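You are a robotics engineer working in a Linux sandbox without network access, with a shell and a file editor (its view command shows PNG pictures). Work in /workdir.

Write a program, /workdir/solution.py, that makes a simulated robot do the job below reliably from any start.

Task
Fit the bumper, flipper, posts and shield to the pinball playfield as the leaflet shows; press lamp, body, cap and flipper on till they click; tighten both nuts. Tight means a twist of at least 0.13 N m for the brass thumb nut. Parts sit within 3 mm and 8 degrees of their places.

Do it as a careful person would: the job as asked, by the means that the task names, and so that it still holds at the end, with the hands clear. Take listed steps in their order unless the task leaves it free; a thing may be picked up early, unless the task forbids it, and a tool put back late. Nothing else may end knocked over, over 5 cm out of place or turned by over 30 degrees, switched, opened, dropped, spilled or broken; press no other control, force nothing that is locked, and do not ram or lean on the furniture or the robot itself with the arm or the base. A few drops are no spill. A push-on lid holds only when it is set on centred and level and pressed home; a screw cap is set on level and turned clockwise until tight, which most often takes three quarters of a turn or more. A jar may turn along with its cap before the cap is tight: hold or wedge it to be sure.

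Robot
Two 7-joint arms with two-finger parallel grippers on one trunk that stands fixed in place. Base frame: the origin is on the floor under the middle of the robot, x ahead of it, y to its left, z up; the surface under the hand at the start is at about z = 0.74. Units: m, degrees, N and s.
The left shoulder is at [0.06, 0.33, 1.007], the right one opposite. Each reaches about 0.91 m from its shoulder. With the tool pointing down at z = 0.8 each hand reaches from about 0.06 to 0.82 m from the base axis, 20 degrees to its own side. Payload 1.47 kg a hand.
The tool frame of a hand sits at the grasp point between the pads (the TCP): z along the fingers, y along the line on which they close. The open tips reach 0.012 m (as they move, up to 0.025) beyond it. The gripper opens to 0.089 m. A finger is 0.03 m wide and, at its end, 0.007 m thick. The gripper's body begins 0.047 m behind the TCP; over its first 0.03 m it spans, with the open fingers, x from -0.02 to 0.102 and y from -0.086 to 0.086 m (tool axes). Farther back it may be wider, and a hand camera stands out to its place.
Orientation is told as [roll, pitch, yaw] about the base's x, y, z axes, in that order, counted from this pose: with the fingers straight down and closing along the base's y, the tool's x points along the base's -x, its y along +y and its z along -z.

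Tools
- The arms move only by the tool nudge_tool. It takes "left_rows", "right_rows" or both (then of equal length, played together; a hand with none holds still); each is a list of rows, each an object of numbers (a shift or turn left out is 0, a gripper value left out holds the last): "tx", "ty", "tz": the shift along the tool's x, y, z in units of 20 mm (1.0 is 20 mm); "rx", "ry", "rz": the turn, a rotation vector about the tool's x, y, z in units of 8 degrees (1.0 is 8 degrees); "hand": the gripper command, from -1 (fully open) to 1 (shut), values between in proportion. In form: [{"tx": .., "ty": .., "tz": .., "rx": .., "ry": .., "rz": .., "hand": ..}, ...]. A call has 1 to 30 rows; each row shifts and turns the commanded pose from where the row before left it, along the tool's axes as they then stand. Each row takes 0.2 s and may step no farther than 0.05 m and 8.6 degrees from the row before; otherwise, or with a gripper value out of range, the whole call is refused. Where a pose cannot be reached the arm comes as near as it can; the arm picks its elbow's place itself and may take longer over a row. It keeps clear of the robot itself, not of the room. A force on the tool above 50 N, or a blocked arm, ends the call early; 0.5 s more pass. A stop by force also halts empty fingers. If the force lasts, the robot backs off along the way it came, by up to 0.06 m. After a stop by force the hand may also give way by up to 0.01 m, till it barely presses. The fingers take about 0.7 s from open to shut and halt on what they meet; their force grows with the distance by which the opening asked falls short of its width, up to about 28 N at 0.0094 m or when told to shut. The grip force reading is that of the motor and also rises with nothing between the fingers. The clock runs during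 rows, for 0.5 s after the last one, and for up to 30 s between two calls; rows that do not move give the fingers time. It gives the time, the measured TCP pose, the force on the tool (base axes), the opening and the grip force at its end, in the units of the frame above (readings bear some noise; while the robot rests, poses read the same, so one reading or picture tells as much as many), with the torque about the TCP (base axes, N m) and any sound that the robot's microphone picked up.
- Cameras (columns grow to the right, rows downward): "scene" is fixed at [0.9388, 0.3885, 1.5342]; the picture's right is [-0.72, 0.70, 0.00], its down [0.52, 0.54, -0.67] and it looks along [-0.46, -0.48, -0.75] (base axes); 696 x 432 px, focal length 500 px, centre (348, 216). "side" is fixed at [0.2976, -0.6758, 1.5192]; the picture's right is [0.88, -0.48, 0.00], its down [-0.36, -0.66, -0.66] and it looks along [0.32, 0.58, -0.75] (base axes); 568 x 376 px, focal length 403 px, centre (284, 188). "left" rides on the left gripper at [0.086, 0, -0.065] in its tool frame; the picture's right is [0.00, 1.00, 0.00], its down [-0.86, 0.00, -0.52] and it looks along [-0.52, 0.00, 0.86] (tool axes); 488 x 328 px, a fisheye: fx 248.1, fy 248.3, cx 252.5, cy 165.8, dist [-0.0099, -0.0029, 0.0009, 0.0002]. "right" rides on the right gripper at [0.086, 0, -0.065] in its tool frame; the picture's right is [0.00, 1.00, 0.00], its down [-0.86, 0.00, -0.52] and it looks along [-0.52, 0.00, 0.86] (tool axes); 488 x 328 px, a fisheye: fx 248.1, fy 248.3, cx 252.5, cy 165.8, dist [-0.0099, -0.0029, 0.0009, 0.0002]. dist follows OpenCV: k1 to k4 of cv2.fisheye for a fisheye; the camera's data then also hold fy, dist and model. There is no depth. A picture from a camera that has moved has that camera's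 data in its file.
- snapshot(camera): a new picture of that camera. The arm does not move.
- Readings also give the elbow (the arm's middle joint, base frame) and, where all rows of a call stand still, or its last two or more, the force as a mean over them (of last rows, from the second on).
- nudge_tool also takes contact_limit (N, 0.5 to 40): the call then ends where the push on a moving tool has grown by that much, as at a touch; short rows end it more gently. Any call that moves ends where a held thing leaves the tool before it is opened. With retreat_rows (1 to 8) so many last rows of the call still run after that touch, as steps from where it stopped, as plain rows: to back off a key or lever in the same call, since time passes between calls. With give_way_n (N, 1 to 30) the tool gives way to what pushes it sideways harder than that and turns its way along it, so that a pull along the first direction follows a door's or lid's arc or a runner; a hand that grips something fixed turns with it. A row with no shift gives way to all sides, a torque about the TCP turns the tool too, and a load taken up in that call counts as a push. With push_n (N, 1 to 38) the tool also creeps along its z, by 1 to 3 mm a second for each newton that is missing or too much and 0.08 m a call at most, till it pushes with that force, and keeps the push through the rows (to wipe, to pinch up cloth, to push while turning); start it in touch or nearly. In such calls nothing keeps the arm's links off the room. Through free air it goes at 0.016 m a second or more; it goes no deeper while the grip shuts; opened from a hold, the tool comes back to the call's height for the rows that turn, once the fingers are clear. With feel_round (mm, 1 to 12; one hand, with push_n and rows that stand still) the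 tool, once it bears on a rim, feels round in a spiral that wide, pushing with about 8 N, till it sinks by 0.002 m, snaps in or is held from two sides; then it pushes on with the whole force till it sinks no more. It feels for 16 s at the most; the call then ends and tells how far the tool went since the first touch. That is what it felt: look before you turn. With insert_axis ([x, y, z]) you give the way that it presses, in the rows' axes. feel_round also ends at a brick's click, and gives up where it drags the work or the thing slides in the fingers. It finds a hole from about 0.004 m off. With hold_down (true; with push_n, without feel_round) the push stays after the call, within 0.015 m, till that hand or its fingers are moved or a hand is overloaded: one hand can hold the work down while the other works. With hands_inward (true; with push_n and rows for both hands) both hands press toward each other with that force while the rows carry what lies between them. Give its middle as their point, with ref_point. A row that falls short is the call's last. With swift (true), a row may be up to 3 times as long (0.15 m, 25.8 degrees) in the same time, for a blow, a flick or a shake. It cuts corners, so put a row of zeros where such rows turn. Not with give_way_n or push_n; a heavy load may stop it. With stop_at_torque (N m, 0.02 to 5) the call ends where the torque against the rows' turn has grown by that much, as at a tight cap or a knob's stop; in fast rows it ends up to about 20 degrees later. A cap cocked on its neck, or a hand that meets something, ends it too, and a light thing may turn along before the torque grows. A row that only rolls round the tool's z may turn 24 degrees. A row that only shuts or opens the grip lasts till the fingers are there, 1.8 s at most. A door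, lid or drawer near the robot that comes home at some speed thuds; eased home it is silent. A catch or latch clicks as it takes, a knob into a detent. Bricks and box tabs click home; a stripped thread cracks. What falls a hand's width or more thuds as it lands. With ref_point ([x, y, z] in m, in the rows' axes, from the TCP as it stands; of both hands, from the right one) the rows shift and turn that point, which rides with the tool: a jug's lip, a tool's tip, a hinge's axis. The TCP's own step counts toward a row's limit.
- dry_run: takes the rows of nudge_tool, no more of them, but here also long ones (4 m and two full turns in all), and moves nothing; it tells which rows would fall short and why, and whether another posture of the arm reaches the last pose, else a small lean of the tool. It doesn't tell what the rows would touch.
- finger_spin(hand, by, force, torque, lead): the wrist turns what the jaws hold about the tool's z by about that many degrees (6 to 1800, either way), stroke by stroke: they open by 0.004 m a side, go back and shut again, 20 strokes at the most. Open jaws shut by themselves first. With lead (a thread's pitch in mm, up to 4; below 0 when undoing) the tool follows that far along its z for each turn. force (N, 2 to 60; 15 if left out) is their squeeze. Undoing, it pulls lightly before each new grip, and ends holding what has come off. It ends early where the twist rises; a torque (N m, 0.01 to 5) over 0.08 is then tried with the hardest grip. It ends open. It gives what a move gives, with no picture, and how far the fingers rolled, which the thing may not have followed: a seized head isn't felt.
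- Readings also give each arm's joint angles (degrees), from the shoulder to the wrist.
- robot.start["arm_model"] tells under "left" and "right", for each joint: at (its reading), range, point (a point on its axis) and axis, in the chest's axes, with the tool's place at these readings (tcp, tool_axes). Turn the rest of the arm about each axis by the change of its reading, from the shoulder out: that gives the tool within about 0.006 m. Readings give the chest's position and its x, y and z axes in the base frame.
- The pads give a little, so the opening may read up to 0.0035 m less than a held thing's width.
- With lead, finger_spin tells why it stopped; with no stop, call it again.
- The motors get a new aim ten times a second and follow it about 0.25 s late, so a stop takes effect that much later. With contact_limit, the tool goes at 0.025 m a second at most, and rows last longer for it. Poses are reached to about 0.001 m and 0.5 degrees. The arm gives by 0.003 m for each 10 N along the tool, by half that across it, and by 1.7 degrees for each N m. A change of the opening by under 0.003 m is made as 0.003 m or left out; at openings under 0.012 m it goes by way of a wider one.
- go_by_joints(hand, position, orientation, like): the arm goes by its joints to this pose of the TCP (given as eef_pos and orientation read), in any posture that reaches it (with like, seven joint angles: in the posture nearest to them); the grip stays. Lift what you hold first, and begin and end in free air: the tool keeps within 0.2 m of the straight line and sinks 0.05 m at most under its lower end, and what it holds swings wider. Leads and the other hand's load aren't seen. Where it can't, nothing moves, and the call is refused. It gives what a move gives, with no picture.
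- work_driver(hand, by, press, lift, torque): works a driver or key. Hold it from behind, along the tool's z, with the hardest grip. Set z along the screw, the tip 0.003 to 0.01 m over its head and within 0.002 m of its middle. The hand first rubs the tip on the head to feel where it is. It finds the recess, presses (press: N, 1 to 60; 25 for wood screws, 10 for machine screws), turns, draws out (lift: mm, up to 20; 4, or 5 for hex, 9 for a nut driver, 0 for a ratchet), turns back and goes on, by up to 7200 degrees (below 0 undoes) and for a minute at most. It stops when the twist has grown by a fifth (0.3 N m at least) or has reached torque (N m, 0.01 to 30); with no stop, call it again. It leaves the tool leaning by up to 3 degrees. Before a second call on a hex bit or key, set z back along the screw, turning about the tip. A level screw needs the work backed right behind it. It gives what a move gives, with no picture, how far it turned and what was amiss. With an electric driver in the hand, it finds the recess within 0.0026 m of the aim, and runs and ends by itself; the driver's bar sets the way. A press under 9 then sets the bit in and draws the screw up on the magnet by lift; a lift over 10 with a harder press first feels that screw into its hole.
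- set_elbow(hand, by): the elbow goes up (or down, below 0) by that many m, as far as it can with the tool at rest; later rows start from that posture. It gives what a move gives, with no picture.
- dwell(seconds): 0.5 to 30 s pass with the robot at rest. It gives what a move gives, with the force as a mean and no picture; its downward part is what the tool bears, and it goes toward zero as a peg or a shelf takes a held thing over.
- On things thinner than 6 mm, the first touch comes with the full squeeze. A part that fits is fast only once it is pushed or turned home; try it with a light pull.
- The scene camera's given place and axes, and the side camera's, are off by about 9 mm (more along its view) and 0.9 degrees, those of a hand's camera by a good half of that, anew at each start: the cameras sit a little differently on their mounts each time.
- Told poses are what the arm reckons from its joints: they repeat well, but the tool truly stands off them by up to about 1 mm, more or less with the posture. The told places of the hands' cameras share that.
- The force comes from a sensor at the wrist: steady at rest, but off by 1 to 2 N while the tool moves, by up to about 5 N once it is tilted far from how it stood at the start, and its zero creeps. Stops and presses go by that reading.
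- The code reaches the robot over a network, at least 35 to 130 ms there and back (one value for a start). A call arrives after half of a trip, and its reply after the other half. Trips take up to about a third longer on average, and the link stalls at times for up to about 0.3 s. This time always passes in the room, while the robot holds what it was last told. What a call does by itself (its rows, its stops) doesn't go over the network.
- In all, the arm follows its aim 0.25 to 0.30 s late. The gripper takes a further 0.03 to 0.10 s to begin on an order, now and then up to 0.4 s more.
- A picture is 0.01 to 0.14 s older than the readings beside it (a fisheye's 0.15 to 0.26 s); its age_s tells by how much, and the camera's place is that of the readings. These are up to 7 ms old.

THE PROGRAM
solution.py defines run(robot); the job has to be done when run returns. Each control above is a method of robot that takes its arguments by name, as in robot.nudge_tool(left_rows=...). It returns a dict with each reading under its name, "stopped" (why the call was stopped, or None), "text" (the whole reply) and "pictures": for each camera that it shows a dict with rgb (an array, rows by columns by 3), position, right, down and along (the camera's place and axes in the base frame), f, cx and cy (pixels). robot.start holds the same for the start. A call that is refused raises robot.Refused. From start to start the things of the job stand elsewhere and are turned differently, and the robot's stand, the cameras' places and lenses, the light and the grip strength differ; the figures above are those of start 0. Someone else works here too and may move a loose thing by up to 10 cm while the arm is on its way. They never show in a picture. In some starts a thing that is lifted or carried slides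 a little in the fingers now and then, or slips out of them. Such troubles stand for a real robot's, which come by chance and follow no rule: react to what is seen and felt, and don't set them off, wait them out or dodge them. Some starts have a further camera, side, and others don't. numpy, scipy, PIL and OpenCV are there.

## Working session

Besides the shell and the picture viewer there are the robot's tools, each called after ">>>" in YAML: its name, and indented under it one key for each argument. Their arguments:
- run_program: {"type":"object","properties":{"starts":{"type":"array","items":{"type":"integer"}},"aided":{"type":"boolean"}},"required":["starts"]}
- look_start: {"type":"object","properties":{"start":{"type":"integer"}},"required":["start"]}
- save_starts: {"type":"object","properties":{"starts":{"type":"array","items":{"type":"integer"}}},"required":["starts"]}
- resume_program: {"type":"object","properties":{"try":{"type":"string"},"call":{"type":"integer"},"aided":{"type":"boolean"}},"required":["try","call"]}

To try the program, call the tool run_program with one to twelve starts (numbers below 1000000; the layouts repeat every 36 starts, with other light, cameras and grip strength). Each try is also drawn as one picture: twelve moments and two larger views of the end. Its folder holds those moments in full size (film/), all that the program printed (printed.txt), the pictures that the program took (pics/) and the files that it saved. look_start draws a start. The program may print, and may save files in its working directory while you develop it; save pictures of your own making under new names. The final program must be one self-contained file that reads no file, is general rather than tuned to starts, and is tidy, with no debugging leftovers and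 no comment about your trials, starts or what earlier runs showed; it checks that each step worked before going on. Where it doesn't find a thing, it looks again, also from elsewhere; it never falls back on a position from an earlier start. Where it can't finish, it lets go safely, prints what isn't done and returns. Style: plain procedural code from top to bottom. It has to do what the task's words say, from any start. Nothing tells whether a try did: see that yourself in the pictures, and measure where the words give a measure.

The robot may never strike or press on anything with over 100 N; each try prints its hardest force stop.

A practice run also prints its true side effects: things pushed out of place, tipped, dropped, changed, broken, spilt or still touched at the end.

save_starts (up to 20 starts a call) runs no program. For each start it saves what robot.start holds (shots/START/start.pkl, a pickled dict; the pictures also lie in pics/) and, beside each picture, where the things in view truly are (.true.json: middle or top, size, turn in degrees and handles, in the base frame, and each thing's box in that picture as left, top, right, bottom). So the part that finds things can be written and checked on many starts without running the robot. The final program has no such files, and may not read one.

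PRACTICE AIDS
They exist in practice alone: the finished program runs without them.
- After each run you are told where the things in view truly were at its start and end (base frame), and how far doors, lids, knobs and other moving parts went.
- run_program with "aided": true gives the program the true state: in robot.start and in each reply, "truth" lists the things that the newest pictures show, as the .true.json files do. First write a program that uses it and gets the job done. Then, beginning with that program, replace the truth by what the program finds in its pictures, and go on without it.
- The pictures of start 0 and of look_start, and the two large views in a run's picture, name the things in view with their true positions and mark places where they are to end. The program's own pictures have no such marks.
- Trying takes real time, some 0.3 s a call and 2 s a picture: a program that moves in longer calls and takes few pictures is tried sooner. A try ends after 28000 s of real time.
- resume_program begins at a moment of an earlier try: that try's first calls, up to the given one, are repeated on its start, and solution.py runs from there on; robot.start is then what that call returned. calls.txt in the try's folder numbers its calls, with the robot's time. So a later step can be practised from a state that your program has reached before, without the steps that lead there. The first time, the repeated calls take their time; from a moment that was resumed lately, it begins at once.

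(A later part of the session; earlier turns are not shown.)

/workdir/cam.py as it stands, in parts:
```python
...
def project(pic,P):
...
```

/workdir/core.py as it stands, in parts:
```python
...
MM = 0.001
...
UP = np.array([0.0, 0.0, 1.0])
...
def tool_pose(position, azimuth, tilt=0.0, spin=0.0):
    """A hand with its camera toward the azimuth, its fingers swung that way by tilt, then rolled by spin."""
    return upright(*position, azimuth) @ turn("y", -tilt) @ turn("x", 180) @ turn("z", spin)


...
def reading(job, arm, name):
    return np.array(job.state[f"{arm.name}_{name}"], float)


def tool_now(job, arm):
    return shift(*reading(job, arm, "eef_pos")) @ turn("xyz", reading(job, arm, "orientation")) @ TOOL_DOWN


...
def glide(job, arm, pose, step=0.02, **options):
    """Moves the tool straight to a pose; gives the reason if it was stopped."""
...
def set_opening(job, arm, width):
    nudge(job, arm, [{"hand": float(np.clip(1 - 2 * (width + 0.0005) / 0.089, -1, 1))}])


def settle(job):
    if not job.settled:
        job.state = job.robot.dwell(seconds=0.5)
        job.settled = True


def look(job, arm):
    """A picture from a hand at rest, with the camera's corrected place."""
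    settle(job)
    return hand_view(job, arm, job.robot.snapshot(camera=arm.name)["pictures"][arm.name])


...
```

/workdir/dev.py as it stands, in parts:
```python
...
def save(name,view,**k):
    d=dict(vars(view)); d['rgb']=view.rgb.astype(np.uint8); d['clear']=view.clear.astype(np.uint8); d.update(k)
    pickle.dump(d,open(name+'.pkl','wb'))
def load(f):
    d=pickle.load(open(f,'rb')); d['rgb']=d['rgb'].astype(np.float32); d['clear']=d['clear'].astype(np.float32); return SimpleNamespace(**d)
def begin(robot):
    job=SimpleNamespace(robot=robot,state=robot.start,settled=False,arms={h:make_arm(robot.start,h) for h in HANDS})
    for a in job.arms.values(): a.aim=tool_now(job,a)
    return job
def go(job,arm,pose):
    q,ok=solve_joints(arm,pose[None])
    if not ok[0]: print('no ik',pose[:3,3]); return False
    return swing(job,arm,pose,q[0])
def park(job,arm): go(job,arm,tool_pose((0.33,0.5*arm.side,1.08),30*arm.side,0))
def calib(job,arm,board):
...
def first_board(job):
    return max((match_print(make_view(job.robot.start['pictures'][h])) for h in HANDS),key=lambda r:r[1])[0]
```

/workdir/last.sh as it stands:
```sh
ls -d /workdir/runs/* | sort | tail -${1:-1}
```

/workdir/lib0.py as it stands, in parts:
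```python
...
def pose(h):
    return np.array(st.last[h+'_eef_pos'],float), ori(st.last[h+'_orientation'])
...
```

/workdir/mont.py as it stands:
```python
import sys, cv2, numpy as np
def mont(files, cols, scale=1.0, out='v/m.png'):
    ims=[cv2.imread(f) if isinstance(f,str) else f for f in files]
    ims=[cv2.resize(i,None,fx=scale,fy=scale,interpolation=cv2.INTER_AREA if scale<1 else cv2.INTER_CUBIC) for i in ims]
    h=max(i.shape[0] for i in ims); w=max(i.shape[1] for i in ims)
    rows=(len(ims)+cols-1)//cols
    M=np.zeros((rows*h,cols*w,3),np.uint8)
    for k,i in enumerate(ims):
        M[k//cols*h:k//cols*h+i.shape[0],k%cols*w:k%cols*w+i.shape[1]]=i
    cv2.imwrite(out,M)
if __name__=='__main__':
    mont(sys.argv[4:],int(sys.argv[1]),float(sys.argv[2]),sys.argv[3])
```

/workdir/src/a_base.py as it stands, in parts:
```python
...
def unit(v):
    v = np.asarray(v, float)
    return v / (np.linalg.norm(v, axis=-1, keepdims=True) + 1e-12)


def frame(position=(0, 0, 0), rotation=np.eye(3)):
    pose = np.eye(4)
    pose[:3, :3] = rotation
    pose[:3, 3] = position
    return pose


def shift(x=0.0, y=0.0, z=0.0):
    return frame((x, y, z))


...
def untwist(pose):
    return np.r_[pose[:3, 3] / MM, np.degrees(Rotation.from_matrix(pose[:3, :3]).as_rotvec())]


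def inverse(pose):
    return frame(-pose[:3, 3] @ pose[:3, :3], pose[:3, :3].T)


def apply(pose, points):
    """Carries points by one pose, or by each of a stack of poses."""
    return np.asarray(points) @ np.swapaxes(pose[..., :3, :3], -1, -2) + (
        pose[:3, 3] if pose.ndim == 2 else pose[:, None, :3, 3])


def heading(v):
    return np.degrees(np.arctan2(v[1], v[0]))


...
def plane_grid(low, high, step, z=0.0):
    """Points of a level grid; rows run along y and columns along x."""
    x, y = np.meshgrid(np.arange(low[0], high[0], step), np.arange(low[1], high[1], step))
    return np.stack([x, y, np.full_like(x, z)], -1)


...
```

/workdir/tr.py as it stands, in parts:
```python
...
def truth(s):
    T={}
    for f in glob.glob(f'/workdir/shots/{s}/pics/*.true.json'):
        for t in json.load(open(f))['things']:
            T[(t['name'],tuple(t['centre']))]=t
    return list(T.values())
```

>>> run_program:
  starts: [0,21,11,3]
  aided: true

```text
start 0: the program ran to its end; ended at 274 s after 234 calls; force stops 0; side effects: none; picture: runs/006_start0/film.png
truly, at the start (base frame, m): pinball playfield piece middle [0.619, -0.082, 0.775], turned -98.0 degrees; skirt spring middle [0.458, 0.057, 0.744], turned 70.0 degrees; yellow bumper skirt middle [0.518, 0.284, 0.748], turned 152.0 degrees; kicker ring middle [0.656, 0.109, 0.753], turned -97.0 degrees; green star post middle [0.446, -0.198, 0.752], turned -137.0 degrees; green star post middle [0.635, -0.406, 0.752], turned 50.0 degrees; green star post middle [0.497, -0.276, 0.752], turned -151.0 degrees; orange slingshot shield middle [0.592, -0.301, 0.759], turned -91.0 degrees; orange bumper lamp middle [0.59, 0.273, 0.746], turned -146.0 degrees; white bumper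 body middle [0.511, 0.175, 0.755], turned 91.0 degrees; red bumper cap middle [0.483, -0.049, 0.75], turned 17.0 degrees; flipper bat middle [0.424, -0.303, 0.751], turned -8.0 degrees; brass thumb nut middle [0.721, -0.299, 0.746], turned -143.0 degrees; brass thumb nut middle [0.512, -0.453, 0.746], turned -28.0 degrees; round oak rest middle [0.598, -0.308, 0.749], turned -91.0 degrees
truly, at the end (base frame, m): pinball playfield piece middle [0.619, -0.082, 0.775], turned -98.0 degrees; skirt spring middle [0.458, 0.057, 0.744], turned 70.0 degrees; yellow bumper skirt middle [0.518, 0.284, 0.748], turned 152.0 degrees; kicker ring middle [0.656, 0.109, 0.753], turned -97.0 degrees; green star post middle [0.446, -0.198, 0.752], turned -137.0 degrees; green star post middle [0.635, -0.406, 0.752], turned 50.0 degrees; green star post middle [0.497, -0.276, 0.752], turned -151.0 degrees; orange slingshot shield middle [0.592, -0.301, 0.759], turned -91.0 degrees; orange bumper lamp middle [0.59, 0.273, 0.746], turned -146.0 degrees; white bumper body middle [0.511, 0.175, 0.755], turned 91.0 degrees; red bumper cap middle [0.483, -0.049, 0.75], turned 17.0 degrees; flipper bat middle [0.424, -0.303, 0.751], turned -8.0 degrees; brass thumb nut middle [0.721, -0.299, 0.746], turned -143.0 degrees; brass thumb nut middle [0.512, -0.453, 0.746], turned -28.0 degrees; round oak rest middle [0.598, -0.308, 0.749], turned -91.0 degrees
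[(517, 0.99), (515, 0.98), (497, 0.97), (473, 0.92), (516, 0.98), (505, 0.97)]
right mount [-0.613  4.899 -9.825  0.148  0.089 -0.52 ] board [618.977 -82.276 773.769   0.132   0.056 -98.341] [0.077 0.181 0.068 0.235 0.08  0.06 ]
[(470, 0.99), (513, 0.98), (492, 0.95), (463, 0.89), (520, 0.98), (469, 0.99)]
left mount [ 1.166  0.463  2.467 -0.259 -0.036  0.024] board [619.155 -82.148 774.275   0.169  -0.037 -98.249] [0.124 0.218 0.069 0.091 0.177 0.045]
no ik [ 0.357 -0.308  0.838]
no ik [ 0.357 -0.308  0.808]

start 21: the program ran to its end; ended at 92 s after 74 calls; force stops 1, the hardest at 51 N; side effects: none; picture: runs/006_start21/film.png
truly, at the start (base frame, m): pinball playfield piece middle [0.652, 0.128, 0.775], turned -78.0 degrees; skirt spring middle [0.501, 0.021, 0.744], turned 69.0 degrees; yellow bumper skirt middle [0.43, 0.265, 0.748], turned -144.0 degrees; kicker ring middle [0.654, 0.4, 0.766], turned -98.0 degrees; green star post middle [0.662, -0.238, 0.752], turned 32.0 degrees; green star post middle [0.444, 0.072, 0.752], turned 119.0 degrees; green star post middle [0.681, -0.053, 0.752], turned -101.0 degrees; orange slingshot shield middle [0.679, -0.155, 0.759], turned -94.0 degrees; orange bumper lamp middle [0.482, 0.083, 0.746], turned 131.0 degrees; white bumper body middle [0.526, 0.328, 0.755], turned -84.0 degrees; red bumper cap middle [0.435, 0.176, 0.75], turned -158.0 degrees; flipper bat middle [0.501, -0.161, 0.751], turned 149.0 degrees; brass thumb nut middle [0.777, -0.057, 0.746], turned 101.0 degrees; brass thumb nut middle [0.775, -0.163, 0.746], turned 26.0 degrees; drilled oak block middle [0.652, 0.378, 0.749], turned -98.0 degrees; cracked player middle [0.496, 0.593, 0.75], turned -81.0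 degrees
truly, at the end (base frame, m): pinball playfield piece middle [0.652, 0.128, 0.775], turned -78.0 degrees; skirt spring middle [0.501, 0.021, 0.744], turned 69.0 degrees; yellow bumper skirt middle [0.43, 0.265, 0.748], turned -144.0 degrees; kicker ring middle [0.654, 0.4, 0.766], turned -98.0 degrees; green star post middle [0.662, -0.238, 0.752], turned 32.0 degrees; green star post middle [0.432, -0.004, 0.752], turned 116.0 degrees; green star post middle [0.681, -0.053, 0.752], turned -101.0 degrees; orange slingshot shield middle [0.679, -0.155, 0.759], turned -94.0 degrees; orange bumper lamp middle [0.479, 0.075, 0.746], turned -136.0 degrees; white bumper body middle [0.526, 0.328, 0.755], turned -84.0 degrees; red bumper cap middle [0.435, 0.176, 0.75], turned -158.0 degrees; flipper bat middle [0.501, -0.161, 0.751], turned 149.0 degrees; brass thumb nut middle [0.777, -0.057, 0.746], turned 101.0 degrees; brass thumb nut middle [0.775, -0.163, 0.746], turned 26.0 degrees; round oak rest middle [0.684, -0.162, 0.749], turned -94.0 degrees; pinball leaflet middle [0.91, 0.162, 0.873], turned -88.0 degrees
[(493, 0.99), (517, 0.98), (480, 0.94), (462, 0.9), (509, 0.96), (482, 0.94)]
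right mount [ 4.68   0.061  5.135 -0.161 -0.59  -0.224] board [651.314 127.792 774.101   0.025   0.076 -78.382] [0.24  0.192 0.137 0.103 0.156 0.209]
[(465, 0.95), (457, 0.86), (458, 0.87), (422, 0.81), (520, 0.99), (470, 0.96)]
left mount [ 3.246 -0.758 -4.697 -0.014  0.341 -0.083] board [652.355 128.855 773.877  -0.038  -0.17  -78.044] [0.41  0.548 0.613 0.609 0.508 0.453]
ring 0 stopped in row 2 (left hand): the force on the tool passed its limit at 51 N (the readings are from after the stop); the commanded pose is now the measured one

start 11: the program ran to its end; ended at 97 s after 74 calls; force stops 0; side effects: none; picture: runs/006_start11/film.png
truly, at the start (base frame, m): pinball playfield piece middle [0.612, 0.112, 0.775], turned 6.0 degrees; skirt spring middle [0.421, 0.124, 0.744], turned 56.0 degrees; yellow bumper skirt middle [0.423, 0.021, 0.748], turned 102.0 degrees; kicker ring middle [0.678, 0.379, 0.758], turned 37.0 degrees; green star post middle [0.758, -0.011, 0.752], turned 165.0 degrees; green star post middle [0.518, -0.057, 0.752], turned 120.0 degrees; green star post middle [0.924, -0.273, 0.752], turned 29.0 degrees; orange slingshot shield middle [0.668, -0.065, 0.759], turned -56.0 degrees; orange bumper lamp middle [0.76, 0.306, 0.746], turned -100.0 degrees; white bumper body middle [0.468, 0.366, 0.755], turned 160.0 degrees; red bumper cap middle [0.496, 0.279, 0.75], turned 89.0 degrees; flipper bat middle [0.443, -0.172, 0.751], turned -60.0 degrees; brass thumb nut middle [0.69, -0.242, 0.746], turned -70.0 degrees; brass thumb nut middle [0.804, -0.244, 0.746], turned -123.0 degrees; round oak rest middle [0.677, -0.067, 0.749], turned -56.0 degrees; drilled oak block middle [0.675, 0.323, 0.749],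 turned -88.0 degrees
truly, at the end (base frame, m): pinball playfield piece middle [0.612, 0.112, 0.775], turned 6.0 degrees; skirt spring middle [0.421, 0.124, 0.744], turned 56.0 degrees; yellow bumper skirt middle [0.423, 0.021, 0.748], turned 102.0 degrees; kicker ring middle [0.678, 0.379, 0.758], turned 37.0 degrees; green star post middle [0.758, -0.011, 0.752], turned 165.0 degrees; green star post middle [0.518, -0.057, 0.752], turned 120.0 degrees; green star post middle [0.924, -0.273, 0.752], turned 29.0 degrees; orange slingshot shield middle [0.668, -0.065, 0.759], turned -56.0 degrees; orange bumper lamp middle [0.76, 0.306, 0.746], turned -100.0 degrees; white bumper body middle [0.468, 0.366, 0.755], turned 160.0 degrees; red bumper cap middle [0.496, 0.279, 0.75], turned 89.0 degrees; flipper bat middle [0.443, -0.172, 0.751], turned -60.0 degrees; brass thumb nut middle [0.69, -0.242, 0.746], turned -70.0 degrees; brass thumb nut middle [0.804, -0.244, 0.746], turned -123.0 degrees; round oak rest middle [0.677, -0.067, 0.749], turned -56.0 degrees; drilled oak block middle [0.675, 0.323, 0.749], turned -88.0 degrees
[(397, 0.76), (423, 0.82), (434, 0.82), (434, 0.82), (510, 0.96), (498, 0.95)]
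right mount [-2.721 -6.943 -2.311 -0.73   0.18  -0.342] board [612.025 111.327 774.221  -0.091   0.045   5.944] [0.459 0.22  0.395 0.407 0.143 0.377]
[(497, 0.95), (485, 0.96), (518, 0.98), (513, 0.97), (519, 0.98), (520, 0.99)]
left mount [-0.439  0.58   3.452 -0.359  0.107  0.319] board [611.598 111.596 773.799   0.04    0.154   5.901] [0.163 0.149 0.12  0.258 0.046 0.039]

start 3: the program ran to its end; ended at 90 s after 74 calls; force stops 0; side effects: none; picture: runs/006_start3/film.png
truly, at the start (base frame, m): pinball playfield piece middle [0.508, 0.243, 0.775], turned -15.0 degrees; skirt spring middle [0.417, 0.061, 0.744], turned 143.0 degrees; yellow bumper skirt middle [0.411, 0.563, 0.748], turned -94.0 degrees; kicker ring middle [0.627, 0.628, 0.762], turned 64.0 degrees; green star post middle [0.638, 0.026, 0.752], turned -14.0 degrees; green star post middle [0.709, 0.068, 0.752], turned -91.0 degrees; green star post middle [0.486, 0.052, 0.752], turned 4.0 degrees; orange slingshot shield middle [0.562, -0.021, 0.759], turned -80.0 degrees; orange bumper lamp middle [0.33, 0.526, 0.746], turned -12.0 degrees; white bumper body middle [0.494, 0.459, 0.755], turned -173.0 degrees; red bumper cap middle [0.407, 0.431, 0.75], turned -72.0 degrees; flipper bat middle [0.464, -0.024, 0.751], turned -27.0 degrees; brass thumb nut middle [0.447, -0.159, 0.746], turned 45.0 degrees; brass thumb nut middle [0.64, 0.081, 0.746], turned -157.0 degrees; round oak rest middle [0.569, -0.026, 0.749], turned -80.0 degrees; cracked player middle [0.458, 0.716, 0.75], turned -82.0 degrees
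truly, at the end (base frame, m): pinball playfield piece middle [0.508, 0.243, 0.775], turned -15.0 degrees; skirt spring middle [0.417, 0.061, 0.744], turned 143.0 degrees; yellow bumper skirt middle [0.411, 0.563, 0.748], turned -94.0 degrees; kicker ring middle [0.627, 0.628, 0.762], turned 64.0 degrees; green star post middle [0.638, 0.026, 0.752], turned -14.0 degrees; green star post middle [0.709, 0.068, 0.752], turned -91.0 degrees; green star post middle [0.486, 0.052, 0.752], turned 4.0 degrees; orange slingshot shield middle [0.562, -0.021, 0.759], turned -80.0 degrees; orange bumper lamp middle [0.33, 0.526, 0.746], turned -12.0 degrees; white bumper body middle [0.494, 0.459, 0.755], turned -173.0 degrees; red bumper cap middle [0.407, 0.431, 0.75], turned -72.0 degrees; flipper bat middle [0.464, -0.024, 0.751], turned -27.0 degrees; brass thumb nut middle [0.447, -0.159, 0.746], turned 45.0 degrees; brass thumb nut middle [0.64, 0.081, 0.746], turned -157.0 degrees; round oak rest middle [0.569, -0.026, 0.749], turned -80.0 degrees
[(468, 0.99), (508, 0.97), (491, 0.94), (495, 0.95), (524, 0.99), (474, 0.99)]
right mount [ 1.517  1.26  -4.704 -0.139 -0.289  0.037] board [507.852 242.92  774.839   0.132   0.123 -14.981] [0.332 0.229 0.32  0.197 0.182 0.294]
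[(513, 0.97), (479, 0.95), (502, 0.95), (501, 0.95), (515, 0.97), (515, 0.97)]
left mount [0.987 1.791 5.688 0.114 0.305 0.202] board [507.574 242.412 773.736  -0.014   0.158 -14.729] [0.075 0.21  0.111 0.126 0.187 0.25 ]
```

```bash
cd /workdir; for d in $(./last.sh 4); do echo $d; stat -c %y $d/solution.py $d/printed.txt; done
```

```text
/workdir/runs/006_start0
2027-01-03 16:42:52.313729908 +0000
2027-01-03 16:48:39.989712353 +0000
/workdir/runs/006_start11
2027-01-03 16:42:52.709380844 +0000
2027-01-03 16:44:22.117702928 +0000
/workdir/runs/006_start21
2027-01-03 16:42:52.330349127 +0000
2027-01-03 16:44:30.306431837 +0000
/workdir/runs/006_start3
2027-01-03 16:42:52.313729908 +0000
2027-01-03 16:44:20.125702855 +0000
```

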